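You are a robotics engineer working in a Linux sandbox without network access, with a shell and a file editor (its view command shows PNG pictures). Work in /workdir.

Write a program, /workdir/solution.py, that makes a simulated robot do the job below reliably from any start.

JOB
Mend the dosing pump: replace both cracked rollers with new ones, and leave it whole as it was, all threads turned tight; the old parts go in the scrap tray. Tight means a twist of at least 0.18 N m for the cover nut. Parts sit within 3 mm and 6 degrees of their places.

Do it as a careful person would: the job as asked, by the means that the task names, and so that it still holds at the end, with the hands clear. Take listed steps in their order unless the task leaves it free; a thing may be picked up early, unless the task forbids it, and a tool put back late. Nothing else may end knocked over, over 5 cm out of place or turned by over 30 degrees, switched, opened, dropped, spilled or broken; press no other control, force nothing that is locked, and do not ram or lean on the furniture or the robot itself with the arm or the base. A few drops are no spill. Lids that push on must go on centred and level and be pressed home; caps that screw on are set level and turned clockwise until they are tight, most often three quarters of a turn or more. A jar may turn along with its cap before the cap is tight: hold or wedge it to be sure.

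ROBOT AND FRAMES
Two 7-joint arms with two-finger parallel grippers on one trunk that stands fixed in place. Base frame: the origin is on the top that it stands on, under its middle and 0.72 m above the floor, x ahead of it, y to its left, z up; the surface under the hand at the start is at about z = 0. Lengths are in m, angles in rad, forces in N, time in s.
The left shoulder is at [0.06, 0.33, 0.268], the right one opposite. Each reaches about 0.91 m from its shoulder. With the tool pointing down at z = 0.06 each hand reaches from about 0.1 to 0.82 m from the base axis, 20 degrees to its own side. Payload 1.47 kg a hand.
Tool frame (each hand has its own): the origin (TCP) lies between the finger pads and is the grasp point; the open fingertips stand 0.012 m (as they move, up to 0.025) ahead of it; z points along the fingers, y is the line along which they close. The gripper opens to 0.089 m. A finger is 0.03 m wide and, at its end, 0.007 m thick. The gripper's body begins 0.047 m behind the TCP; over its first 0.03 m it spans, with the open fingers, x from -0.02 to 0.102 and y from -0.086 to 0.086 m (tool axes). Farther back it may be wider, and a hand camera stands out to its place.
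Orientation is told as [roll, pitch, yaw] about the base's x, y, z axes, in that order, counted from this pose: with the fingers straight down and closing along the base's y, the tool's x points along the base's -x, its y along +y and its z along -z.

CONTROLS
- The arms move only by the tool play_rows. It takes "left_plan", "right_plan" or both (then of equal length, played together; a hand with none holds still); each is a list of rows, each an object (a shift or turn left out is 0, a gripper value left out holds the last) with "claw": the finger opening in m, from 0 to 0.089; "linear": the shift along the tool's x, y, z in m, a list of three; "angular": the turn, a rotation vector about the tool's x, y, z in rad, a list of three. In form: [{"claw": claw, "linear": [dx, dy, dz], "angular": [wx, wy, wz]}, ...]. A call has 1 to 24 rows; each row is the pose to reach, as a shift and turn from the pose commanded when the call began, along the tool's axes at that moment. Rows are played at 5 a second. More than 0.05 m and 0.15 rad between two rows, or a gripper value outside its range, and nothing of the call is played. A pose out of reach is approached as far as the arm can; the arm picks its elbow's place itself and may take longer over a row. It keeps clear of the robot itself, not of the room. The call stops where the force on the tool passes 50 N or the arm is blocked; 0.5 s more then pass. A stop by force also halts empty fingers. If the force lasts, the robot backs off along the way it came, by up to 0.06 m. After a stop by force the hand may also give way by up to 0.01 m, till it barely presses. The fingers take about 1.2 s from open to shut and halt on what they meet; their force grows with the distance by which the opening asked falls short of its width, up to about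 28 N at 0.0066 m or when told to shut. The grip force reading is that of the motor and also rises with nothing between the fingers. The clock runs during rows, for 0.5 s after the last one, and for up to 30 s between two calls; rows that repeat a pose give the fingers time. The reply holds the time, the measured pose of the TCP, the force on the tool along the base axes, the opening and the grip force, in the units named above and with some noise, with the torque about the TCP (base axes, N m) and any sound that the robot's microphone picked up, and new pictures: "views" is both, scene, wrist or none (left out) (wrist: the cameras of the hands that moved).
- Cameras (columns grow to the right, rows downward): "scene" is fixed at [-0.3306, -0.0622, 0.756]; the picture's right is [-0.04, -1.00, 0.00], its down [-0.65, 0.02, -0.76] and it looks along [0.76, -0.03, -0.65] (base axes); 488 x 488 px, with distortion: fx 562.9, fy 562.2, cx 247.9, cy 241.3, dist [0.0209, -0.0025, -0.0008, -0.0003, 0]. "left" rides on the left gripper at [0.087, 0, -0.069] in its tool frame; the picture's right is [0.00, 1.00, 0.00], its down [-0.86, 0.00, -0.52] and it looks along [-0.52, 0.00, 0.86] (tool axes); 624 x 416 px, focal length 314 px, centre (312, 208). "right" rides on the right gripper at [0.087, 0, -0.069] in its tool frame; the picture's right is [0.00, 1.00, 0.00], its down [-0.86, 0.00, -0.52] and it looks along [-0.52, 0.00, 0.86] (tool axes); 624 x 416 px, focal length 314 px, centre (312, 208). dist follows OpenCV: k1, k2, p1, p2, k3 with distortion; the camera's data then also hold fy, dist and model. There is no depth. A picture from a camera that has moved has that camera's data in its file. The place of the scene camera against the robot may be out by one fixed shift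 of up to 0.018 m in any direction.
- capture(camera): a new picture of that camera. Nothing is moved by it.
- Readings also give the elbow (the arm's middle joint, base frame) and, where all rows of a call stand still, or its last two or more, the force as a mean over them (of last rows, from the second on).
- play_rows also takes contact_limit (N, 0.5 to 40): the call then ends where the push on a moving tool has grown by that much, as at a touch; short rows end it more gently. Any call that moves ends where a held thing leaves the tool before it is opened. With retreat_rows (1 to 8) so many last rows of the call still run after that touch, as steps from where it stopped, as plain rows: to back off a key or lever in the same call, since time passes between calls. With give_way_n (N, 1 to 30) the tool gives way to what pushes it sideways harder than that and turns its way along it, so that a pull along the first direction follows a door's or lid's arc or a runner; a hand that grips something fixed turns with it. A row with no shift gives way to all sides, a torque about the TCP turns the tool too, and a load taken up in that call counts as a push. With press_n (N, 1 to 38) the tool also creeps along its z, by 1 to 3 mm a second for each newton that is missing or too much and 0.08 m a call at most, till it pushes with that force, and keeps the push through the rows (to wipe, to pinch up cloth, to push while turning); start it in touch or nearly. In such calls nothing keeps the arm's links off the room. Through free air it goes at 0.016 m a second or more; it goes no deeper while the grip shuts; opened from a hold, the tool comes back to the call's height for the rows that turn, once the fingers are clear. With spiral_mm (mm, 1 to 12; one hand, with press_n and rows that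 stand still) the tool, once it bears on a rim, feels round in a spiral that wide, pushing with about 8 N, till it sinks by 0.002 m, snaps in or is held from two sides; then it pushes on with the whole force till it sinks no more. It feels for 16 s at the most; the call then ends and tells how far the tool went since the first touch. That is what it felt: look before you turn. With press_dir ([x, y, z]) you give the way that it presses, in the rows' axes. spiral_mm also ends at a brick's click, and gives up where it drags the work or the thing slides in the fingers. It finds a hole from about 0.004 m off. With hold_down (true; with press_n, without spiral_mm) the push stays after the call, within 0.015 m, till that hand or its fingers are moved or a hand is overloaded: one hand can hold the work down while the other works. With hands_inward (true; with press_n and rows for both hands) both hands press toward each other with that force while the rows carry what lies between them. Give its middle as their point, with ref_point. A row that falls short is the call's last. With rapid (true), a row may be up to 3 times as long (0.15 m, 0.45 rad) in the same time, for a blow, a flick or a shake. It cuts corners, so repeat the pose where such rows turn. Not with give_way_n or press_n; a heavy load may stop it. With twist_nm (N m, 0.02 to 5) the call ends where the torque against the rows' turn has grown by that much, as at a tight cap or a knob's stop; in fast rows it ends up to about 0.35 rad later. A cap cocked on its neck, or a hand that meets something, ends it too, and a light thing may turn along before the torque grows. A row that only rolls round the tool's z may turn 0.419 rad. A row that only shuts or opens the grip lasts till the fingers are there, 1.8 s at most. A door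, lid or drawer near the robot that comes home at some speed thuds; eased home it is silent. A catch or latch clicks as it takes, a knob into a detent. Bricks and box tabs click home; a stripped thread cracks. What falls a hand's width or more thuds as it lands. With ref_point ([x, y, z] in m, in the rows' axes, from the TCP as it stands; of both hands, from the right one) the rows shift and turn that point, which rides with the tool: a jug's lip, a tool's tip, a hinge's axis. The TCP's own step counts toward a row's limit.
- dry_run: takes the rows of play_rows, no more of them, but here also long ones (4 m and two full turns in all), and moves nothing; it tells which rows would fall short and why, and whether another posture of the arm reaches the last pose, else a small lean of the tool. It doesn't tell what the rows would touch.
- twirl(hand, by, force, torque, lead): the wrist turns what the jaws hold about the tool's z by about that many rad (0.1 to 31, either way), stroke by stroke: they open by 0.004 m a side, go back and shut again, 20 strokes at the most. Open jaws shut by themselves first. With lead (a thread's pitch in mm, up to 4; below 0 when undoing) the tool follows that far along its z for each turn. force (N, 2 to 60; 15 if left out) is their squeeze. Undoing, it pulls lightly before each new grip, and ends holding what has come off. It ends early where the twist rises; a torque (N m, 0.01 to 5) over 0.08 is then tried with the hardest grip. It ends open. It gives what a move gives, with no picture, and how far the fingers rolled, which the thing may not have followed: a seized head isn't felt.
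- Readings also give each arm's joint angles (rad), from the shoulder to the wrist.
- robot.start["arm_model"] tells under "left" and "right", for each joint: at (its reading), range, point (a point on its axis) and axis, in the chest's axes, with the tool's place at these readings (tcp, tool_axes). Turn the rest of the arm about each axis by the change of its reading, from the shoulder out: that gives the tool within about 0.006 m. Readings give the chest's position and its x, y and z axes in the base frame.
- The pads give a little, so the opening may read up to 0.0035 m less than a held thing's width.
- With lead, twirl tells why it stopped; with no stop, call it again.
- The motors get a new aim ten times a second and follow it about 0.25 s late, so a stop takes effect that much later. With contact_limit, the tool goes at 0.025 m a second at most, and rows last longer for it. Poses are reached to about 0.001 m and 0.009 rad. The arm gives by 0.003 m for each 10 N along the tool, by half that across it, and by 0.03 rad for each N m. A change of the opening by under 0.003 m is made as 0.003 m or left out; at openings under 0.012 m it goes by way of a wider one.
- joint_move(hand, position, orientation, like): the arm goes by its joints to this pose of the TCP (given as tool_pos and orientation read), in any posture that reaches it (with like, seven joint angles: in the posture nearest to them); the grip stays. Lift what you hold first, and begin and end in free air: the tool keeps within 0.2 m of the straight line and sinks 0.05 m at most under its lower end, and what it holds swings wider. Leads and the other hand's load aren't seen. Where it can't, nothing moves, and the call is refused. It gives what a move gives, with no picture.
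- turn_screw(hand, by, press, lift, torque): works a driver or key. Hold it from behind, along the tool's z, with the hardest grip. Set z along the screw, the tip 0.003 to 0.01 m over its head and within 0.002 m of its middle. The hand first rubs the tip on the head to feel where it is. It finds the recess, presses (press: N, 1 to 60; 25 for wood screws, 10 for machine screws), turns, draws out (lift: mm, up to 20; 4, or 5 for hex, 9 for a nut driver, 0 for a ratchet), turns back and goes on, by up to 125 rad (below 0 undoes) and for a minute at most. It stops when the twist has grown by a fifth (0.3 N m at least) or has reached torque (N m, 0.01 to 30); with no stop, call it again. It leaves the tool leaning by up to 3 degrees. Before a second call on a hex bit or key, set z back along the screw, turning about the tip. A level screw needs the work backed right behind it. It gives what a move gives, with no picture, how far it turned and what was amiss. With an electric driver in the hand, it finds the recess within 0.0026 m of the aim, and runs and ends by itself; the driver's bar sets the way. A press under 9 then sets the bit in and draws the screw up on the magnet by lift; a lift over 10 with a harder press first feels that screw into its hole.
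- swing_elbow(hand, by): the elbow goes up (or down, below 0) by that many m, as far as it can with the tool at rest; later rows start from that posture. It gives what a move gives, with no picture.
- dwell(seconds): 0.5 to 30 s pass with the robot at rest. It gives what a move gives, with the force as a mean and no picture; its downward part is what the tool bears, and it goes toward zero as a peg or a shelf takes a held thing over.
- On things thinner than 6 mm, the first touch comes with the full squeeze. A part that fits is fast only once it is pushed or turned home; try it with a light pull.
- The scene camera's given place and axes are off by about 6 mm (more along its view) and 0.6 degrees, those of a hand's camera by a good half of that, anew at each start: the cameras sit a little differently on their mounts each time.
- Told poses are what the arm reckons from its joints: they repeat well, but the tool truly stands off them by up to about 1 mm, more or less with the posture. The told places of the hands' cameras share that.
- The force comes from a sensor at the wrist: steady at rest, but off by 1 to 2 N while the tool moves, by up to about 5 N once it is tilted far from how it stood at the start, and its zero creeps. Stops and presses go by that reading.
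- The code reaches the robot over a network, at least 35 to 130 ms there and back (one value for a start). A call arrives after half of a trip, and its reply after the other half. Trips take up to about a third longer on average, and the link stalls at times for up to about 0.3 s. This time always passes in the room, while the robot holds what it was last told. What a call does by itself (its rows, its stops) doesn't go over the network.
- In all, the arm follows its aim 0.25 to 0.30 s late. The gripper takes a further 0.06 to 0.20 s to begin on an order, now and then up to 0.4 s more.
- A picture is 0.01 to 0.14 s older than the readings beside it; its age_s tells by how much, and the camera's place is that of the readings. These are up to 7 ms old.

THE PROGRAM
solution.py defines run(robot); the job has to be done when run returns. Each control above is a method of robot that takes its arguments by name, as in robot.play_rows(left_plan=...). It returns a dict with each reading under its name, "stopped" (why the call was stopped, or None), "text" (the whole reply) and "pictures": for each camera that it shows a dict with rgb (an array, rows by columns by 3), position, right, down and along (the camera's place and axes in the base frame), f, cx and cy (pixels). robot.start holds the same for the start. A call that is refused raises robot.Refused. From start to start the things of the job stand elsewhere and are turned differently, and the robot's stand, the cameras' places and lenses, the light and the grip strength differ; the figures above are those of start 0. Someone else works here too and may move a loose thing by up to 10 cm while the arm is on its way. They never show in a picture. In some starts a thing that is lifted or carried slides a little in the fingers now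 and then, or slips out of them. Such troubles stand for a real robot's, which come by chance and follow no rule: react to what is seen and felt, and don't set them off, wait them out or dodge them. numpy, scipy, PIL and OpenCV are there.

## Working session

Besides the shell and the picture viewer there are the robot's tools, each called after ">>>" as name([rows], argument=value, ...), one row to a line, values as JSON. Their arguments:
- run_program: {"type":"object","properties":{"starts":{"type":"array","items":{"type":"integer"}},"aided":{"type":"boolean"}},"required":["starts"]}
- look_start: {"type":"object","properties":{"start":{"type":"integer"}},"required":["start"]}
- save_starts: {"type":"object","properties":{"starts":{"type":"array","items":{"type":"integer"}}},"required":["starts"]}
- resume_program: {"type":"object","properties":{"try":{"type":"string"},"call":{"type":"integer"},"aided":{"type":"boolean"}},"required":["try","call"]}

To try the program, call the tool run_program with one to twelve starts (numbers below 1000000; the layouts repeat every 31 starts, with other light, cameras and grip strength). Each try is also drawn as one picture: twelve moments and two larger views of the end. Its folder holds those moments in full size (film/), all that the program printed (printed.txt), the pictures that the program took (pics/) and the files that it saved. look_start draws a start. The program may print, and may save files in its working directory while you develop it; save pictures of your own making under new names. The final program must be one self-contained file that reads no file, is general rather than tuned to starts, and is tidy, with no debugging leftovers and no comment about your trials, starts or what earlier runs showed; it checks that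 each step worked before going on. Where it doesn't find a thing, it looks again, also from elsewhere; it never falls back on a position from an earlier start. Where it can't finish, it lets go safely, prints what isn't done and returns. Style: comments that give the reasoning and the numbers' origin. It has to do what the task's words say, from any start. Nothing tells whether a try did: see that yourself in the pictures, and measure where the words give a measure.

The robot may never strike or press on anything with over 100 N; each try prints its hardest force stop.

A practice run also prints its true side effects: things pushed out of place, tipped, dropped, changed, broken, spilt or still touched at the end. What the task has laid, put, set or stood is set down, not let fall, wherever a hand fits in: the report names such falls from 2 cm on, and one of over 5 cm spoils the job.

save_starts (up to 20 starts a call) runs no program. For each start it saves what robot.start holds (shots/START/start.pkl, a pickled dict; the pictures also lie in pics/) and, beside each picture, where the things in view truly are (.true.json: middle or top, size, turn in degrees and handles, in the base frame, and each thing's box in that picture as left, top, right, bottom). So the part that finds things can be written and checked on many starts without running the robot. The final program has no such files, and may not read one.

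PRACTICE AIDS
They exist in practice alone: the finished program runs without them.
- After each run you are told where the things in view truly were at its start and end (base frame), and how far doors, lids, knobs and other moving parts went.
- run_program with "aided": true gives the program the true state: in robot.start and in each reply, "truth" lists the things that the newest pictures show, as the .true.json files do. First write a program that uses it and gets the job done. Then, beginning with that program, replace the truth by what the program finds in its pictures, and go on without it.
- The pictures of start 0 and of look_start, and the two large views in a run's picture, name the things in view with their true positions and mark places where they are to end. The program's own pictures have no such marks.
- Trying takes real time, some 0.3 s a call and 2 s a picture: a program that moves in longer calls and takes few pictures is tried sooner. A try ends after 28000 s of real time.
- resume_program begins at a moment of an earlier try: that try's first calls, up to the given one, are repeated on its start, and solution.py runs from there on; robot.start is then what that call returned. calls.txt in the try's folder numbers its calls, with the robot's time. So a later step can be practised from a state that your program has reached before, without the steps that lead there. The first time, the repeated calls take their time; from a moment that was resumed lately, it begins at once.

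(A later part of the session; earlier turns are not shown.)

```bash
cd /workdir; cat dev/head.py dev/motion.py
```

```text
"""Mends the dosing pump: strips it, scraps the two cracked rollers, fits new ones and builds it up again.

One hand does the work and the other keeps out of its way. Places come from the working hand's camera,
whose mount is measured on the pump itself; sizes are those of the pump's parts and of the gripper.
Lengths are in m and in the base frame unless said otherwise.
"""
import re
from contextlib import suppress
from itertools import islice, product
from typing import NamedTuple

import cv2
import numpy as np
from scipy.optimize import least_squares
from scipy.spatial.transform import Rotation as Rot


# ---------------------------------------------------------------- the arms

WRIST_END = 2.8  # the last joint goes to 3.05 rad either way


class Failure(Exception):
    """A step that did not work and that its caller may try again or give up."""


class NoWay(Failure):
    """The arm cannot get to any of the poses asked."""


def wrap(a):
    return (a + np.pi) % (2 * np.pi) - np.pi


def unit(angle):
    return np.array([np.cos(angle), np.sin(angle)])


def at(xy, z):
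    return np.array([xy[0], xy[1], z], float)


UPRIGHT = np.diag([-1.0, 1.0, -1.0])  # the tool's axes at zero roll, pitch and yaw


class Pose(NamedTuple):
    """A place of the TCP with an orientation as the robot tells it."""

    place: np.ndarray
    yaw: float
    pitch: float = 0.0
    roll: float = 0.0

    @classmethod
    def of(cls, place, axes):
        m = axes @ UPRIGHT
        return cls(place, np.arctan2(m[1, 0], m[0, 0]), np.arcsin(np.clip(-m[2, 0], -1, 1)), np.arctan2(m[2, 1], m[2, 2]))

    @property
    def axes(self):
        """The tool's axes, as columns."""
        return Rot.from_euler("xyz", [self.roll, self.pitch, self.yaw]).as_matrix() @ UPRIGHT

    def moved_to(self, place):
        return self._replace(place=place)

    def at_height(self, z):
        return self.moved_to(at(self.place, z))

    def backed(self, distance):
        return self.moved_to(self.place - distance * self.axes[:, 2])


class Arm:
    """One arm, moved by absolute poses."""

    def __init__(self, robot, side):
        self.robot, self.side = robot, side
        self.sign = 1 if side == "left" else -1
        self.shoulder = np.array(robot.start["arm_model"][side]["point"][0][:2], float)
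        self.reply = robot.start
        self.gains, self.mount = None, np.zeros(6)  # of its camera: white balance and the error of its told pose
        self.heard = ""
        self.forget_aim()

    def read(self, name):
        return np.array(self.reply[self.side + "_" + name], float)

    @property
    def pose(self):
        return Pose(self.read("tool_pos"), *self.read("orientation")[::-1])

    @property
    def aimed(self):
        """The commanded pose, from which rows count."""
        return Pose.of(self.aim, self.aim_axes)

    @property
    def width(self):
        return float(self.read("grip_width"))

    @property
    def joints(self):
        return self.read("joint angles")

    @property
    def wrist(self):
        """The last joint's angle, mirrored for the right arm; it grows with the yaw."""
        return self.sign * float(self.joints[6])

    def forget_aim(self):
        """No reply tells the commanded pose; after a stop it is the measured one."""
        self.aim, self.aim_axes, self.samples = self.pose.place, self.pose.axes, 1

    def bearing(self, p):
        return np.arctan2(p[1] - self.shoulder[1], p[0] - self.shoulder[0])

    def wrist_for(self, pose):
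        """The last joint's angle (mirrored for the right arm) in this pose, with the elbow up."""
        return wrap(pose.yaw - self.bearing(pose.place) - np.pi)

    def with_wrist(self, place, wrist):
        """The upright pose at a place that has the last joint at this angle."""
        return Pose(place, wrap(self.bearing(place) + np.pi + wrist))

    def within_reach(self, pose):
        """The pose, drawn toward the shoulder if the arm would have to be stretched for it.

        By the arm's model, upper arm and forearm span 0.65 m from a height of 0.268 m,
        and the wrist lies 0.25 m behind the TCP and 0.076 m to the shoulder's side of it.
        """
        wrist = pose.backed(0.25).place
        most = 0.076 + np.sqrt(max(0.635 ** 2 - (wrist[2] - 0.268) ** 2, 0))
        excess = max(np.linalg.norm(wrist[:2] - self.shoulder) - most, 0)
        return pose.moved_to(pose.place - at(unit(self.bearing(pose.place)) * excess, 0))

    def mend_posture(self, drift=0.7):
        """Over many moves the elbow drifts sideways and down; up, it is clear of the room and the wrist keeps its range."""
        try:
            if abs(self.joints[2]) > 2:  # it has been parked flipped
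                self.repose(self.aim)
            elif self.joints[3] < 0.45:  # the elbow is stretched at 0.4 rad, and beyond that it bends the wrong way
                self.repose(self.aim - at(0.08 * unit(self.bearing(self.aim)), 0))
            elif abs(self.joints[2]) > drift:
                self.reply = self.robot.swing_elbow(hand=self.side, by=0.15)
                self.forget_aim()
        except self.robot.Refused:
            pass  # the posture stays, and each move is tried dry before it is made

    def repose(self, place, flipped=False):
        """Goes to a place by the joints, elbow up and wrist in mid-range.

        With the first and third joints half round (flipped), the hand is the same but the shoulder bulges the other way.
        """
        bearing = float(self.bearing(place))
        like = [min(bearing + np.pi, 3.0), 0.3, -3.0] if flipped else [bearing, 0.0, 0.0]
        self.reply = self.robot.joint_move(hand=self.side, position=place.tolist(), like=like + [1.7, 0.0, 1.7, 0.0],
                                           orientation=[0.0, 0.0, wrap(bearing + np.pi)])
        self.forget_aim()

    def rows_to(self, poses):
        """Rows for these poses; turns of more than half a round stay continuous."""
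        rows, before = [], np.zeros(3)
        for pose in poses:
            turn = Rot.from_matrix(self.aim_axes.T @ pose.axes).as_rotvec()
            size = np.linalg.norm(turn)
            if size > 1e-6:
                turn = min((turn * (1 + k * 2 * np.pi / size) for k in (0, -1, 1)),
                           key=lambda t: np.linalg.norm(t - before))
            before = turn
            rows.append({"linear": (self.aim_axes.T @ (pose.place - self.aim)).tolist(), "angular": turn.tolist()})
        return rows

    def path(self, stops, step, turn_step):
        """Poses along straight lines through the stops. The hand turns the way round that the last joint allows."""
        here, angles = self.aim, np.array(self.aimed[1:])
        wrist = self.wrist + wrap(self.wrist_for(self.aimed) - self.wrist)
        poses = []
        for stop in stops:
            change = self.wrist_for(stop) - wrist
            if abs(wrap(change)) < 0.3:  # near the joint's end a small turn must not become a whole round
                change = wrap(change)
            yaw = angles[0] + change + wrap(self.bearing(stop.place) - self.bearing(here))
            shift, turn = stop.place - here, np.array([yaw, stop.pitch, stop.roll]) - angles
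            angle = np.hypot(abs(turn[0]) + abs(turn[2]), turn[1])  # at a large pitch, yaw and roll add up
            count = int(max(1, np.ceil(np.linalg.norm(shift) / step), np.ceil(angle / turn_step)))
            poses += [Pose(here + shift * k / count, *(angles + turn * k / count)) for k in range(1, count + 1)]
            here, angles, wrist = stop.place, angles + turn, wrist + change
        return poses

    def short_rows(self, rows):
        """The numbers (from 1) of the rows that the arm could not follow; nothing moves."""
        try:
            text = self.robot.dry_run(**{self.side + "_plan": rows})["text"]
        except self.robot.Refused:
            return [1]
        listed = re.search(r"fall short: rows? ([^(]*)", text)
        return [int(n) for n in re.findall(r"\d+", listed.group(1))] if listed else []

    def trial(self, stops):
        """Whether the arm could follow these stops from where it is, and whether it would get to the last."""
        for step in (0.05, 0.1, 0.2, 0.5):  # as finely as the 24 rows of a call allow
            poses = self.path(stops, step, 5 * step)
            if len(poses) <= 24:
                break
        short = self.short_rows(self.rows_to(poses))
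        return not short, len(poses) not in short

    def send(self, rows, **options):
        self.reply = self.robot.play_rows(**{self.side + "_plan": rows}, **options)
        self.heard += " ".join(re.findall(r"heard:.*", self.reply["text"]))
        return self.reply["stopped"]

    def play(self, poses, **options):
        """One call. Returns why it stopped, or None."""
        self.send(self.rows_to(poses), **options)
        short = "out of reach" in self.reply["text"]
        if self.reply["stopped"] or short or "press_n" in options:
            self.forget_aim()
        else:
            # Each pose is missed by a new 0.4 mm or so: the mean miss is the error of our own aim.
            self.aim, self.aim_axes = poses[-1].place, poses[-1].axes
            self.samples = min(self.samples + 1, 5)
            self.aim = self.aim + (self.pose.place - self.aim) / self.samples
            miss = Rot.from_matrix(self.pose.axes @ self.aim_axes.T).as_rotvec()
            self.aim_axes = Rot.from_rotvec(miss / self.samples).as_matrix() @ self.aim_axes
        if short:
            raise NoWay("the %s arm cannot get to %s" % (self.side, np.round(poses[-1].place, 3)))
        return self.reply["stopped"]

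    def follow(self, stops, step=0.035, **options):
        poses = self.path(stops, step, 0.14)
        for k in range(0, len(poses), 24):
            stopped = self.play(poses[k:k + 24], **options)
            if stopped:
                return stopped
        return None

    def grip(self, width):
        """Sets the opening with the hand at rest."""
        self.send([{"claw": float(np.clip(width, 0, 0.089))}])
        return self.width

    def press(self, force, rows, **options):
        """Pushes along the fingers with that force for so many rows."""
        self.send([{}] * rows, press_n=force, **options)
        self.forget_aim()

    @staticmethod
    def roll_rows(angle, lead, step):
        angles = np.linspace(0, angle, max(1, int(np.ceil(abs(angle) / step))) + 1)[1:].tolist()
        return [{"angular": [0, 0, a], "linear": [0, 0, lead * a / (2 * np.pi)]} for a in angles]

    def roll(self, angle, lead=0.0, **options):
        """Turns clockwise about the fingers' axis and follows a thread of that lead. Returns the angle made."""
        rows, wrist = self.roll_rows(angle, lead, 0.41), self.wrist
        if self.send(rows, **options) or "out of reach" in self.reply["text"]:
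            self.forget_aim()
            return wrist - self.wrist
        self.aim = self.aim + self.aim_axes @ rows[-1]["linear"]
        self.aim_axes = self.aim_axes @ Rot.from_rotvec(rows[-1]["angular"]).as_matrix()
        return angle

    def free_roll(self, way):
        """How far the hand could roll from here, clockwise for way 1, before the wrist ends or the robot is in the way."""
        angle = way * max(WRIST_END + way * self.wrist, 0.01)
        rows = self.roll_rows(angle, 0.0, 0.25)
        short = self.short_rows(rows)
        return angle * max(min(short) - 2, 0) / len(rows) if short else angle
```

```bash
cd /workdir; cat dev/vision.py dev/parts.py
```

```text
# ---------------------------------------------------------------- pictures

def turned(yaw):
    c, s = np.cos(yaw), np.sin(yaw)
    return np.array([[c, -s, 0], [s, c, 0], [0, 0, 1.0]])


def circle(radius, z, n=36):
    a = np.arange(n) * 2 * np.pi / n
    return np.column_stack([radius * np.cos(a), radius * np.sin(a), np.full(n, z)])


def cylinder(radius, height, bevel=0.001):
    """Rim points of an upright cylinder whose top centre is the origin."""
    return np.vstack([circle(radius - bevel, 0), circle(radius, -bevel), circle(radius, -height)])


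def block(half_x, half_y, height, bevel=0.001):
    """Corner points of a block whose top centre is the origin."""
    signs = [(1, 1), (1, -1), (-1, -1), (-1, 1)]
    layers = [(bevel, bevel, 0.0)] + [(a, b, z) for z in (-bevel, -height) for a, b in ((bevel, 0), (0, bevel))]
    return np.array([[sx * (half_x - a), sy * (half_y - b), z] for a, b, z in layers for sx, sy in signs])


def skin(sections, count=6, rounding=0.0):
    """Rings of points, 7 mm apart, round a body whose cross-sections are (z, x from, x to, y from, y to)."""
    sections = np.array(sorted(sections), float)
    levels = np.union1d(np.arange(sections[0, 0], sections[-1, 0], 0.007).round(4), sections[:, 0])
    x0, x1, y0, y1 = (np.interp(levels, sections[:, 0], sections[:, k])[:, None] for k in range(1, 5))
    ring = np.array([(a, b) for a in np.linspace(-1, 1, count) for b in np.linspace(-1, 1, count) if 1 in (abs(a), abs(b))])
    a, b = (ring * (1 - rounding + rounding / np.linalg.norm(ring, axis=1, keepdims=True)) + 1).T / 2
    return np.dstack([x0 + a * (x1 - x0), y0 + b * (y1 - y0), levels[:, None] + 0 * a])


def disc(radius):
    return cv2.getStructuringElement(cv2.MORPH_ELLIPSE, (2 * radius + 1,) * 2)


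def blurred(image, sigma):
    return cv2.GaussianBlur(image, (0, 0), sigma)


def ring_values(image, radius):
    """For each pixel the image's twelve values on a ring round it, least first."""
    return np.sort([np.roll(image, tuple(np.round(p[:2]).astype(int)), (0, 1)) for p in circle(radius, 0, 12)], axis=0)


def peaks(image, least):
    """The pixels (column, row) of an image's peaks, highest first."""
    found = (image > least) & (image == cv2.dilate(image, np.ones((15, 15), np.uint8)))
    return np.argwhere(found)[np.argsort(-image[found]), ::-1]


# Edges are sought in differences of channels: blur moves no edge in these.
TINTS = {"dark": (-1 / 3, -1 / 3, -1 / 3), "white": (1 / 3, 1 / 3, 1 / 3), "red": (1, -0.5, -0.5),
         "green": (-0.25, 1, -0.25), "blue": (-0.5, -0.5, 1), "brown": (0, 1, -1)}


def weights(tint):
    """The channels' weights for how much of a colour a pixel has or, for "not green" and the like, lacks."""
    return np.array(TINTS[tint.split()[-1]]) * (-1 if tint.startswith("not ") else 1)


def white_balance(picture):
    """Channel gains that take the cast out: what is bright here (bench, card, robot) is grey or white."""
    rgb = np.asarray(picture["rgb"], np.float32)[::4, ::4, :3].reshape(-1, 3)
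    rgb = rgb[rgb.max(1) < 250] + 1
    bright = rgb[rgb.min(1) > np.percentile(rgb.min(1), 55)]
    return (1 / np.median(bright / bright.mean(1, keepdims=True), axis=0)).astype(np.float32)


class View:
    """A picture of the hand's camera. `mount` (shift and turn, camera axes) corrects the told camera pose."""

    def __init__(self, picture, gains, mount, fingers=()):
        self.rgb = np.asarray(picture["rgb"], np.float32)[..., :3] * gains
        self.soft, self.light = blurred(self.rgb, 0.7), self.rgb.mean(2)
        self.told_place = np.array(picture["position"], float)
        self.told_axes = Rot.from_matrix(np.column_stack([picture[k] for k in ("right", "down", "along")])).as_matrix()
        self.focal = float(picture["f"])
        self.centre = np.array([picture["cx"], picture["cy"]], float)
        self.set_mount(mount)
        self.open = ~self.covered(fingers, 4)

    def set_mount(self, mount):
        self.place = self.told_place + self.told_axes @ mount[:3]
        self.axes = self.told_axes @ Rot.from_rotvec(mount[3:]).as_matrix()

    def project(self, points):
        local = (np.asarray(points, float) - self.place) @ self.axes
        return local[..., :2] / np.maximum(local[..., 2:], 0.01) * self.focal + self.centre

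    def on_plane(self, pixel, z):
        """Where the rays through these pixels meet the level plane at height z."""
        flat = (np.asarray(pixel, float) - self.centre) / self.focal
        ray = np.concatenate([flat, np.ones_like(flat[..., :1])], -1) @ self.axes.T
        return self.place + ray * (z - self.place[2]) / np.minimum(ray[..., 2:], -1e-3)

    def inside(self, pixel, border=2):
        rows, columns = self.rgb.shape[:2]
        return ((pixel >= border) & (pixel <= np.array([columns, rows]) - 1 - border)).all(-1)

    def covered(self, bodies, margin):
        """The mask of the pixels that these convex bodies (arrays of points) cover."""
        mask = np.zeros(self.rgb.shape[:2], np.uint8)
        for points in bodies:
            hull = cv2.convexHull(self.project(points).round().astype(np.int32))
            cv2.fillConvexPoly(mask, hull, 1)
            cv2.polylines(mask, [hull], True, 1, 2 * margin + 1)
        return mask > 0

    def sample(self, image, pixel):
        """The image's values at pixels given as an array of (rows, columns, 2); 0 outside of it."""
        return cv2.remap(np.asarray(image, np.float32), np.clip(pixel, -1e4, 1e4).astype(np.float32), None, cv2.INTER_LINEAR)

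    def at_points(self, image, points):
        return self.sample(image, self.project(np.reshape(points, (1, -1, 3))))[0]

    def in_sight(self, point):
        """Whether a point lies in the picture and not behind a finger."""
        return self.at_points(self.open, point)[0] > 0.5

    def background(self, image):
        """The median of a channel over a quarter of the picture's width round each pixel, without the fingers."""
        filled = np.clip(np.where(self.open, image, np.median(image[self.open])), 0, 255).astype(np.uint8)
        small = cv2.resize(filled, None, fx=0.125, fy=0.125, interpolation=cv2.INTER_AREA)
        return cv2.resize(cv2.medianBlur(small, 21), image.shape[::-1]).astype(np.float32)

    def mask(self, colour):
        """The pixels of a colour, by ratios of channels, so that the exposure does not matter.

        Blue to green is 2 on the handle and 1.2 on the mat; red to green is 3.4 on cap and tray
        and 1.6 on an old roller; a nut has half the blue of the mat or bench round it.
        """
        r, g, b = np.moveaxis(blurred(self.rgb, 0.8) + 3, -1, 0)
        if colour in ("dark", "black"):
            grey = np.maximum(np.abs(b - r), np.abs(g - r)) < 0.15 * b + 6
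            return grey & (b < (0.8 if colour == "dark" else 0.5) * self.background(b))
        return {"blue": (b > 1.6 * g) & (b > 2.2 * r),
                "red": (r > 2 * g) & (r > 2 * b),
                "green": (g > 1.5 * r) & (g > 1.25 * b),
                "brown": (r > 1.25 * g) & (r < 2.4 * g) & (g > 1.2 * b),
                "mat": (b > 1.22 * r) & (b < 2.2 * r) & (b > 1.08 * g) & (g > r),
                "white": (b < 1.2 * r) & (r < 1.2 * b) & (g < 1.15 * r) & (r < 1.15 * g)}[colour]

    def bare_bench(self):
        """The pixels that look like bare mat or top, and those of them that surely are: they border on the mat.

        Shadows change by under 3 % a pixel, edges by more. A white card is half again as bright as the top.
        """
        light = blurred(self.light, 1.3) + 10
        smooth = self.open & (cv2.dilate(np.hypot(*np.gradient(np.log(light))), disc(1)) < 0.03)
        mat = cv2.morphologyEx((self.mask("mat") & smooth).astype(np.uint8), cv2.MORPH_OPEN, disc(3)) > 0
        grey = self.mask("white") & smooth & (light < 255)
        border = grey & (cv2.dilate(mat.astype(np.uint8), disc(14)) > 0)
        if not border.any():
            return mat | grey, mat
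        grey &= light < 1.25 * np.median(light[border])
        labels = cv2.connectedComponents(grey.astype(np.uint8), connectivity=4)[1]
        touch = np.bincount(labels[border & grey], minlength=labels.max() + 1)
        return mat | grey, mat | (grey & (touch[labels] > 30))

    def blobs(self, mask, least):
        """Pixel lists (column, row) of the mask's connected patches, largest first."""
        _, labels, stats, _ = cv2.connectedComponentsWithStats((mask & self.open).astype(np.uint8))
        order = [k for k in 1 + np.argsort(-stats[1:, 4]) if stats[k, 4] >= least]
        return [np.argwhere(labels == k)[:, ::-1].astype(float) for k in order[:25]]


OUTLINE_POINTS = 80


def outline_edges(view, shape, place, axes, tint, reach):
    """Looks for the edge of a convex shape up to `reach` pixels from where it should be; with no tint, for any change.

    Returns the outline's points (in the shape's frame), the pixels found for them, the outward
    normals, and how many of the outline's points were in sight.
    """
    pixel = view.project(place + shape @ axes.T)
    hull = cv2.convexHull(pixel.astype(np.float32), returnPoints=False)[:, 0]
    corners = pixel[hull]
    sides = np.roll(corners, -1, 0) - corners
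    lengths = np.linalg.norm(sides, axis=1) + 1e-9
    ends = np.cumsum(lengths)
    along = (np.arange(OUTLINE_POINTS) + 0.5) * ends[-1] / OUTLINE_POINTS
    side = np.searchsorted(ends, along)
    share = ((along - ends[side] + lengths[side]) / lengths[side])[:, None]
    points = shape[hull[side]] * (1 - share) + shape[np.roll(hull, -1)[side]] * share
    normals = sides[side][:, ::-1] * [1, -1] / lengths[side, None]
    start = view.project(place + points @ axes.T)
    normals *= np.sign(((start - corners.mean(0)) * normals).sum(1))[:, None]
    steps = np.arange(-reach - 1.5, reach + 1.51, 0.5)
    profile = view.sample(view.soft, start[:, None] + steps[None, :, None] * normals[:, None])
    fall = profile[:, :-4] - profile[:, 4:]
    fall = fall @ weights(tint) if tint else np.linalg.norm(fall, axis=2) / np.sqrt(3)
    steps = steps[2:-2]
    # Of two edges on a line the nearer one wins unless the other is far stronger.
    best = np.clip(np.argmax(fall * np.exp(-0.5 * (steps / reach) ** 2), axis=1), 1, len(steps) - 2)
    a, b, c = (fall[np.arange(len(best)), best + k] for k in (-1, 0, 1))
    offset = steps[best] + 0.5 * np.clip(0.5 * (a - c) / np.minimum(a - 2 * b + c, -1e-3), -1, 1)
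    in_sight = view.inside(start, reach + 2) & (view.sample(view.open, start[None])[0] > 0.5)
    good = in_sight & (b > max(4.0, 0.2 * np.percentile(b, 70)))
    return points[good], (start + offset[:, None] * normals)[good], normals[good], in_sight.sum()


def edge_misses(view, edges, place, axes):
    points, pixel, normals, _ = edges
    return ((view.project(place + points @ axes.T) - pixel) * normals).sum(1)


# ---------------------------------------------------------------- the parts and how they are found

TIP = 0.025  # how far the nearly shut fingertips stand ahead of the TCP
MAT = 0.003  # the mat's thickness


class Kind:
    """A kind of thing. Its place is the centre of its top, its heading that of its length.

    half: half length and width of what is seen and gripped (one number: a radius); height: of that;
    hold: the TCP's height over the top in a grip; base: half length, half width and height of a
    body under it; holes: their places along its length, and radii; blind: whether it has a hole in
    its underside alone. The sizes are those of this pump model, in m.
    """

    def __init__(self, colour, half, height, hold=0.0, base=None, holes=(), blind=False):
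        self.colour, self.height, self.hold, self.base, self.blind = colour, height, hold, base, blind
        self.ways_up = (1,) if blind or base else (1, -1)
        self.round = np.isscalar(half)
        self.half = np.broadcast_to(half, 2).astype(float)
        self.width = 2 * self.half[1]
        self.tall = height + (base[2] if base else 0)
        self.radius = half if self.round else float(np.hypot(*(base or half)[:2]))
        self.shape = cylinder(half, height) if self.round else block(*half, height)
        self.spine = np.array([0, 0, height / 2] if self.round else [half[0] / 2, 0, 0])  # where the pads hold it, each way
        # Its outside, which must not hit anything on the way.
        x, y = (base or self.half)[:2]
        self.skin = skin([(-self.tall, -x, x, -y, y), (-height if base else 0, -x, x, -y, y)], 9, self.round).reshape(-1, 3)
        self.outlines = [(self.shape, colour)]
        self.face = [(circle(half, 0) if self.round else block(*half, 0, 0), None)]
        self.face += [(circle(radius, 0) + [along, 0, 0], "dark") for along, radius in holes]
        if holes:  # a white side has the grey of the bench, a green one lies in shadow; top and holes always stand out
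            self.outlines = [(circle(half, 0) if self.round else block(*half, 0, 0), colour)]
            self.outlines += [(circle(radius, 0) + [along, 0, 0], "not " + colour) for along, radius in holes]


# Each hold leaves the fingertips 1 to 3 mm over what lies under the part or, for a roller, beside it.
NUT = Kind("dark", 0.013, 0.018, hold=0.010, blind=True)
COVER = Kind("blue", (0.0275, 0.006), 0.016, hold=0.012, base=(0.063, 0.074, 0.058))
CAP = Kind("red", 0.009, 0.013, hold=0.014, blind=True)
BAR = Kind("green", (0.030, 0.010), 0.010, hold=0.0165, holes=[(-0.0205, 0.0031), (0, 0.0046), (0.0205, 0.0031)])
OLD_ROLLER = Kind("brown", 0.009, 0.024, hold=0.0125)
NEW_ROLLER = Kind("white", 0.009, 0.024, hold=0.0125, holes=[(0, 0.0038)])
TRAY = Kind("red", (0.075, 0.060), 0.030)


class Sighting:
    """Where a thing was seen; share is the part of its outline that lay on an edge of the picture."""

    def __init__(self, top, yaw, share):
        self.top, self.yaw, self.share = top, yaw, share


def settle(view, kind, top, yaw, reaches=(7, 4, 3)):
    """Slides and turns the model at its height until its outlines lie on the picture's edges."""
    start = x = np.array([top[0], top[1], yaw] + [0.0] * len(kind.outlines))
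    # Weak pulls fix what the edges leave free. Each outline may be a little fat or thin all round.
    pulls = np.array([30, 30, 1e3 if kind.round else 1] + [2] * len(kind.outlines))
    for reach in reaches:
        edges = [outline_edges(view, shape, at(x, top[2]), turned(x[2]), tint, reach) for shape, tint in kind.outlines]

        def misses(x):
            return np.concatenate([edge_misses(view, found, at(x, top[2]), turned(x[2])) + fat
                                   for found, fat in zip(edges, x[3:])])

        x = least_squares(lambda x: np.concatenate([misses(x), (x - start) * pulls]), x, loss="soft_l1",
                          f_scale=reach / 6, x_scale=[1e-3, 1e-3, 1e-2] + [1] * len(edges)).x
    in_sight = sum(max(found[3], 0.5 * OUTLINE_POINTS) for found in edges)
    return Sighting(at(x, top[2]), x[2], (np.abs(misses(x)) < 1.0).sum() / in_sight)


def mat_share(view, kind, place):
    """How much of the floor round a thing's foot is the blue mat rather than the grey bench."""
    ring = at(place, 0) + circle(kind.radius + 0.008, 0)
    mat, grey = (view.at_points(view.mask(colour), ring).sum() for colour in ("mat", "white"))
    return mat / max(mat + grey, 1)


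def ring_places(view):
    """Where a white ring of a roller's size, with a dark bore and darker round it, lies at a roller's height."""
    top = NEW_ROLLER.tall + MAT / 2
    steps = np.arange(-0.33, 0.33, 0.001)
    middle = view.on_plane(view.centre - [0, 60], top)
    grid = np.dstack(np.meshgrid(middle[0] + steps, middle[1] + steps, [top]))
    pixel = view.project(grid)
    light = np.log(blurred(view.sample(view.light, pixel), 0.8) + 10)
    ring, outside = ring_values(light, 6.3), ring_values(light, 13)
    score = np.minimum(0.5 * (ring[1] - blurred(light, 1.0)), ring[4] - outside[8])
    score *= (view.sample(view.open & view.mask("white"), pixel) > 0.5) & view.inside(pixel, 6)
    return [grid[row, column] for column, row in peaks(score, 0.04)[:8]]


def sightings(view, kind, floor=None):
    """All things of a kind that stand on the bench in this picture; floor is the height under them, if it is known."""
    guesses = []
    if kind is NEW_ROLLER:
        guesses = [(place, 0.0) for place in ring_places(view)]
    else:
        top = kind.tall + MAT / 2
        # On the mat a nut's top may shine; on the brighter bench its shadow is dark as well.
        colours = ("dark", "black") if kind is NUT else (kind.colour,)
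        for pixels in (blob for colour in colours for blob in view.blobs(view.mask(colour), 25)):
            flat = view.on_plane(pixels, top - kind.height / 2)[:, :2]
            box = cv2.boxPoints(cv2.minAreaRect((flat * 1000).astype(np.float32))) / 1000
            length = max(box[1] - box[0], box[2] - box[1], key=np.linalg.norm)
            place, yaw = at(box.mean(0), top), np.arctan2(length[1], length[0])
            area = cv2.contourArea(cv2.convexHull(view.project(place + kind.shape @ turned(yaw).T).astype(np.float32)))
            if 0.5 * area < len(pixels) < 1.5 * area:
                guesses.append((place, yaw))
    found = []
    for place, yaw in guesses:
        # A pixel covers more ground from afar; the search must not jump to the next edge of a small thing.
        pixels_across = kind.width * view.focal / np.linalg.norm(place - view.place)
        reaches = np.clip(pixels_across * np.array([0.12, 0.07, 0.04]), 2, 10)
        under = MAT * (mat_share(view, kind, place) > 0.33) if floor is None else floor  # the thing hides some of the mat
        top = view.on_plane(view.project(place), kind.tall + under)
        seen = settle(view, kind, top, yaw, reaches)
        if seen.share > (0.8 if kind is NEW_ROLLER else 0.55):  # bolts and print make 0.75 of a roller's outline
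            found.append(seen)
    return found
```

```bash
cd /workdir; cat dev/astray.py dev/bench.py
```

```text
# ---------------------------------------------------------------- parts that lie anyhow

class Lie(NamedTuple):
    """How a part lies: the middle of what is seen of it, its axes, and how well that suits the pictures (up to 2)."""

    middle: np.ndarray
    axes: np.ndarray
    merit: float = 0.0

    @property
    def tilt(self):
        return np.arccos(np.clip(self.axes[2, 2], -1, 1))

    def points(self, shape, kind):
        """The points of a shape whose origin is the centre of the part's top."""
        return self.middle + (shape + [0, 0, kind.height / 2]) @ self.axes.T

    def floor(self, kind):
        """The height of the part's lowest point or, if it lies on something, of the highest floor: the tray's."""
        return min(self.points(kind.skin, kind)[:, 2].min(), 0.007)

    def upside_down(self):
        return self._replace(axes=self.axes * [1, -1, -1])

    def facing(self, view):
        """The cosine between the part's top and the way to the camera."""
        return self.axes[:, 2] @ (view.place - self.middle) / np.linalg.norm(view.place - self.middle)


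def likeness(view, kind):
    """For each pixel, from 0 to 1, how much it has the part's colour."""
    if kind is not NEW_ROLLER:
        return view.mask(kind.colour).astype(np.float32)
    light = np.log(view.light + 10)  # its lit side is a fifth brighter than the bench, at the least
    return view.mask("white") * np.clip(6 * (light - np.log(view.background(view.light) + 10)), 0, 1)


def patches(view, kind, distance):
    """For each pixel, how much it is the middle of a patch of the part's colour and size that stands by itself."""
    scale = view.focal / distance
    image = blurred(likeness(view, kind) * view.open, 0.5 * scale * np.sqrt(kind.half.prod()))
    return image - ring_values(image, 1.8 * scale * kind.half[0])[9]


def attitudes(kind):
    """Ways that a part may lie, close enough together for a fit to get from one of them to the truth."""
    yaws = lambda count: np.arange(count) * np.pi / count
    if kind.round:
        angles = [(0, 0)] + [(np.pi / 2, yaw) for yaw in yaws(6)] + [(0.7, 2 * yaw) for yaw in yaws(4)]
    else:
        angles = [(tilt, yaw) for tilt in (0, np.pi / 2) for yaw in yaws(8)]
    return [Rot.from_euler("xz", pair).as_matrix() for pair in angles]


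class Examination:
    """Works out how a part lies from some pictures of it."""

    def __init__(self, views, kind):
        self.views, self.kind = views, kind
        self.images = [blurred(likeness(view, kind), 1.5) for view in views]

    def nestled(self, lie):
        """The lie, shifted by up to 12 mm so that most of the body has the part's colour."""
        steps = np.linspace(-0.012, 0.012, 9)
        shifts = np.stack(np.meshgrid(steps, steps, steps), -1).reshape(-1, 3)
        points = shifts[:, None] + 0.1 * lie.middle + 0.9 * lie.points(self.kind.shape[::3], self.kind)
        score = sum(view.sample(image, view.project(points)).mean(1) for view, image in zip(self.views, self.images))
        return lie._replace(middle=lie.middle + shifts[np.argmax(score - 10 * np.linalg.norm(shifts, axis=1))])

    def filled(self, lie):
        """How much more of the part's colour lies within its outline than in a band round it."""
        shares, body = [], [lie.points(self.kind.shape, self.kind)]
        for view, image in zip(self.views, self.images):
            inner, outer = view.covered(body, 0), view.covered(body, 6)
            shares.append((2 * image[inner].sum() - image[outer].sum()) / max(inner.sum(), 1))
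        return np.mean(shares)

    def fitted(self, lie, reaches):
        """Shifts and turns the model freely until its outline, and that of an end in sight, lie on the pictures' edges."""
        kind, half = self.kind, np.array([0, 0, self.kind.height / 2])
        moved = lambda x: (lie.middle + x[:3], Rot.from_rotvec(x[3:]).as_matrix() @ lie.axes)
        for reach in reaches:
            edges = []
            for view in self.views:
                outlines, facing = [(kind.shape + half, None)], lie.facing(view)
                if abs(facing) > 0.3:
                    outlines += [(shape + np.sign(facing) * half, tint) for shape, tint in kind.face]
                edges += [(view, outline_edges(view, shape, lie.middle, lie.axes, tint, reach)) for shape, tint in outlines]
            misses = lambda pose: np.concatenate([edge_misses(view, found, *pose) for view, found in edges])
            x = least_squares(lambda x: np.concatenate([misses(moved(x)), x * [100, 100, 100, 3, 3, 3]]), np.zeros(6),
                              loss="soft_l1", f_scale=reach / 6, x_scale=[1e-3] * 3 + [0.1] * 3, max_nfev=8).x
            lie = Lie(*moved(x))
        share = (np.abs(misses(lie[:2])) < 1.0).sum() / sum(max(found[3], 0.5 * OUTLINE_POINTS) for _, found in edges)
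        return lie._replace(merit=share + self.filled(lie))

    def best(self, starts, reach):
        """The best lie that fits from these starts lead to; they may be off by `reach` pixels."""
        merit = lambda lie: lie.merit
        rough = sorted((self.fitted(lie, (reach, 0.6 * reach)) for lie in starts), key=merit)
        return max((self.fitted(lie, (max(0.5 * reach, 3), 3, 3)) for lie in rough[-4:]), key=merit)

    def hollow(self, lie):
        """From 1 if the top shows a dark hole in its middle to -1 if it is plain; 0 if it is not in sight."""
        votes = [0.0]
        for view in self.views:
            if lie.facing(view) > 0.2:
                middle, rim = (view.at_points(view.light + 5, lie.points(circle(radius, 0), self.kind))
                               for radius in (0.002, 0.7 * self.kind.radius))
                votes.append(np.clip(5 * (0.8 - np.percentile(middle, 30) / np.median(rim)), -1, 1))
        return max(votes, key=abs)

    def top_up(self, lie):
        """Gives the name of top to the closed end of a nut or cap, and to the upper side of any other part."""
        if self.kind.blind:
            wrong = self.hollow(lie) > self.hollow(lie.upside_down())
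        else:
            wrong = lie.axes[2, 2] < 0
        return lie.upside_down() if wrong else lie


# ---------------------------------------------------------------- the pump

class Pump:
    """The pump's frame: its origin lies between the studs, u runs along them and v toward the closed end."""

    STUD, ROTOR, PIN = 0.062, 0.010, 0.0205  # the studs' u, the rotor's v, the roller pins' u
    WALL = 0.39  # its bench stands against a wall, this far behind it
    # The fixed pieces as (u, v, half length, half width, top), mirrored in u: housing, feet, hose tails, tube block,
    # the tube with its wall in four pieces, rotor shaft, pins and studs.
    PIECES = [(0, 0, 0.077, 0.074, 0.051), (0, 0, 0.100, 0.012, 0.012), (0.053, -0.083, 0.005, 0.010, 0.032),
              (0, -0.046, 0.040, 0.007, 0.075), (0.037, -0.012, 0.008, 0.040, 0.070), (0.030, 0.033, 0.008, 0.009, 0.070),
              (0.019, 0.043, 0.008, 0.008, 0.070), (0, 0.047, 0.014, 0.008, 0.070), (0, ROTOR, 0.004, 0.004, 0.096),
              (PIN, ROTOR, 0.003, 0.003, 0.086), (STUD, 0, 0.006, 0.006, 0.121)]

    def __init__(self, place, yaw):
        self.place, self.yaw = np.array(place[:2], float), float(yaw)

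    def point(self, u, v, z):
        return at(self.place + u * unit(self.yaw) + v * unit(self.yaw + np.pi / 2), z)

    def local(self, p):
        return (np.asarray(p)[..., :2] - self.place) @ turned(self.yaw)[:2, :2]

    def from_wall(self, points):
        return self.WALL - self.local(points)[..., 1]

    def owns(self, place):
        """Whether a place lies on the pump's own stretch of the bench; on either side of it lie other jobs' things."""
        u, v = self.local(place)
        return -0.65 < u < 0.25 and abs(v) < self.WALL

    def marks(self):
        """What shows best on the closed pump, as (kind, top, heading): the two nuts and the cover's handle."""
        return [(NUT, self.point(-self.STUD, 0, 0.127), 0.0), (NUT, self.point(self.STUD, 0, 0.127), 0.0),
                (COVER, self.point(0, 0, 0.125), self.yaw + np.pi / 2)]

    def facing(self, views):
        """Above 0 if the frame is the right way round: the black wall bends at +v, the white tube block lies at -v."""
        wall = [(0.044 * np.cos(a), self.ROTOR + 0.044 * np.sin(a), 0.0615) for a in np.linspace(0.6, np.pi - 0.6, 15)]
        tube_block = [(u, -0.0455, 0.075) for u in np.linspace(-0.034, 0.034, 15)]
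        score = 0.0
        for view in views:
            light = np.log(view.light + 10)
            for points, sign in ((wall, -1), (tube_block, 1)):
                sides = [np.array([self.point(u, way * v, z) for u, v, z in points]) for way in (1, -1)]
                if all(view.inside(view.project(side)).all() for side in sides):
                    # Glare on the cover only brightens, so the darker part of the line tells.
                    here, opposite = (np.percentile(view.at_points(light, side), 30) for side in sides)
                    score += sign * (here - opposite)
        return score


def fit_pump(views, pump, mount, mount_play, reaches):
    """Fits the pump's frame, and the camera's mount within `mount_play` times its usual error, to the marks' outlines.

    Seen from opposite sides, an error of the mount shifts the pump in opposite ways; so the two can be told apart.
    Returns the pump, the mount and the least share of a mark's outline that was found.
    """
    x = np.concatenate([pump.place, [pump.yaw], mount, [0.0, 0.0]])
    spread = mount_play * np.array([0.003] * 3 + [0.006] * 3)
    for reach in reaches:
        edges = []
        for view in views:
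            view.set_mount(x[3:9])
            edges.append([outline_edges(view, kind.shape, top, turned(yaw), kind.colour, reach)
                          for kind, top, yaw in Pump(x, x[2]).marks()])

        def by_mark(x):
            for view in views:
                view.set_mount(x[3:9])
            return [np.concatenate([edge_misses(view, found[k], top, turned(yaw)) for view, found in zip(views, edges)])
                    + x[9 + (kind is COVER)] for k, (kind, top, yaw) in enumerate(Pump(x, x[2]).marks())]

        x = least_squares(lambda x: np.concatenate(by_mark(x) + [2 * (x[3:9] - mount) / spread, x[9:]]), x, loss="soft_l1",
                          f_scale=reach / 6, x_scale=[1e-3, 1e-3, 1e-2, *spread / 3, 1, 1]).x
    share = min((np.abs(misses) < 1.5).sum() for misses in by_mark(x)) / (OUTLINE_POINTS * len(views))
    return Pump(x, x[2]), x[3:9], share


def spot_pump(view):
    """The closed pump, roughly and perhaps the wrong way round: a blue handle with a black nut on either side."""
    for pixels in view.blobs(view.mask("blue"), 60)[:3]:
        flat = view.on_plane(pixels, 0.117)[:, :2]
        spreads, ways = np.linalg.eigh(np.cov(flat.T))
        if not 0.04 < np.sqrt(12 * spreads[1]) < 0.08:  # the length of a strip with that spread
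            continue
        light = blurred(view.rgb[..., 2], 3)
        guesses = [Pump(flat.mean(0), np.arctan2(ways[1, 0], ways[0, 0]) + d) for d in np.linspace(-0.4, 0.4, 17)]
        guess = min(guesses, key=lambda p: view.at_points(light, [p.point(u, 0, 0.12) for u in (-p.STUD, p.STUD)]).sum())
        pump, _, share = fit_pump([view], guess, np.zeros(6), 0.3, (7, 4, 3))
        if share > 0.45:
            return pump
    return None


# ---------------------------------------------------------------- what is in the way

# The hand in the tool frame, as the other hand's camera shows it. A finger's y counts from its pad. Knuckles and
# camera are drawn out backward, to take in the room that they sweep on the last 45 mm of the way to a grip.
FINGER = skin([(TIP, -0.015, 0.015, 0, 0.008), (0.008, -0.015, 0.015, 0, 0.012), (-0.008, -0.016, 0.016, 0, 0.018),
               (-0.025, -0.017, 0.017, 0, 0.026), (-0.041, -0.013, 0.013, 0, 0.052), (-0.09, -0.012, 0.012, 0, 0.052)])
PALM = np.vstack([piece.reshape(-1, 3) for piece in (
    skin([(-0.047, -0.024, 0.024, -0.052, 0.052), (-0.06, -0.027, 0.027, -0.057, 0.057),
          (-0.16, -0.04, 0.04, -0.05, 0.05), (-0.22, -0.05, 0.05, -0.05, 0.05)], 9, 0.6),
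    skin([(-0.064, 0.088, 0.101, -0.016, 0.016), (-0.08, 0.068, 0.111, -0.016, 0.016),
          (-0.13, 0.036, 0.112, -0.016, 0.016)], 5),
    skin([(-0.081, -0.059, -0.03, -0.019, 0.019), (-0.16, -0.059, -0.03, -0.019, 0.019)], 4))])


def fingers(opening):
    return [(FINGER + [0, opening / 2, 0]) * [1, side, 1] for side in (-1, 1)]


def finger_bodies(opening):
    """What the hand's camera sees of the fingers, as convex pieces in the tool frame."""
    return [rings[k:k + 2].reshape(-1, 3) for rings in fingers(opening) for k in range(len(rings) - 1)
            if rings[k, 0, 2] > -0.05]


def hand_points(opening):
    return np.vstack([finger.reshape(-1, 3) for finger in fingers(opening)] + [PALM])


class Solid:
    """An upright block with rounded corners that reaches from the bench up to `top`."""

    def __init__(self, top, yaw, half, rounding=0.0):
        self.top, self.yaw, self.half, self.rounding = np.array(top, float), yaw, np.array(half[:2], float), rounding

    @property
    def height(self):
        return self.top[2]

    def beside(self, points):
        """Level distance of points from its sides; below 0 inside."""
        out = np.abs((points[..., :2] - self.top[:2]) @ turned(self.yaw)[:2, :2]) - self.half + self.rounding
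        return np.linalg.norm(np.maximum(out, 0), axis=-1) + np.minimum(out.max(-1), 0) - self.rounding

    def distance(self, points):
        beside, above = self.beside(points), points[..., 2] - self.top[2]
        return np.hypot(np.maximum(beside, 0), np.maximum(above, 0)) + np.minimum(np.maximum(beside, above), 0)

    def corners(self):
        return self.top + block(*self.half, self.top[2], 0) @ turned(self.yaw).T


class Foot(Solid):
    """The foot of an arm. The robot keeps the hand 70 mm from its axis round a height of 52 mm, and 62 mm farther up."""

    RADIUS, FLANGE = 0.063, 0.012

    def __init__(self, place):
        super().__init__(at(place, 0.6), 0, (self.RADIUS,) * 2, self.RADIUS)
        self.flange = Solid(at(place, self.FLANGE), 0, self.half, self.RADIUS)

    def distance(self, points):
        z = points[..., 2]
        return np.hypot(self.beside(points) + self.RADIUS, np.maximum(0.052 - z, 0)) - np.interp(z, (0.07, 0.09), (0.070, 0.062))


class BenchMap:
    """The bench round the robot in 5 mm cells: where it was seen bare, and where something unknown stands."""

    CELL, LOW, HIGH = 0.005, np.array([-0.2, -0.7]), np.array([0.9, 0.8])
    height = 0.28  # that of the highest thing on it

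    def __init__(self, views, solids, pump):
        xs, ys = (np.arange(low, high, self.CELL) for low, high in zip(self.LOW, self.HIGH))
        self.cells = np.dstack(np.meshgrid(xs, ys, [0.0]))
        seen, plain, bare = np.zeros((3,) + self.cells.shape[:2], bool)
        for view in views:
            pixel = view.project(self.cells)
            sight = view.open & ~view.covered([solid.corners() for solid in solids], 5)
            valid = view.inside(pixel, 5) & (view.sample(sight, pixel) > 0.9)
            valid &= np.linalg.norm(self.cells - view.place, axis=2) < 0.7
            seen |= valid
            for cells, pixels in zip((plain, bare), view.bare_bench()):
                cells |= valid & (view.sample(pixels, pixel) > 0.9)
        # Thin lines, as the mat's edge, and specks are no obstacle.
        coarse = lambda mask, how: cv2.morphologyEx(mask.astype(np.uint8), how, disc(4)) > 0
        free, clutter = coarse(bare, cv2.MORPH_CLOSE), coarse(seen & ~plain, cv2.MORPH_OPEN)
        self.even_room, self.room, self.in_clutter = self.depth(bare), self.depth(free), self.depth(clutter)
        # Behind the pump stands the leaflet, whose blank margin looks like bench: there only the surely bare counts as free.
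        doubtful = (pump.local(self.cells)[..., 1] > 0.1) & ~free
        doubtful &= np.min([solid.beside(self.cells) for solid in solids], axis=0) > 0.03
        unknown = clutter | coarse(doubtful, cv2.MORPH_OPEN)
        self.in_unknown = self.depth(unknown) - self.depth(~unknown)

    def depth(self, mask):
        return cv2.distanceTransform(mask.astype(np.uint8), cv2.DIST_L2, 5) * self.CELL

    def least_under(self, image, foot):
        """For each cell, the image's least value under a solid that stands there."""
        count = int(np.hypot(*foot.half) / self.CELL) + 1
        steps = np.arange(-count, count + 1) * self.CELL
        return cv2.erode(image.astype(np.float32), (foot.beside(np.dstack(np.meshgrid(steps, steps))) < 0).astype(np.uint8))

    def look_up(self, image, points):
        index = np.round((np.asarray(points)[..., :2] - self.LOW) / self.CELL).astype(int)
        return image[np.clip(index[..., 1], 0, image.shape[0] - 1), np.clip(index[..., 0], 0, image.shape[1] - 1)]

    def distance(self, points):
        """Distance from unknown things, taken to rise twice as steeply as they go in (a propped card: 1.4)."""
        slope = (points[..., 2] - 0.02 - 2 * self.look_up(self.in_unknown, points)) / np.sqrt(5)
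        return np.maximum(slope, points[..., 2] - self.height)
```

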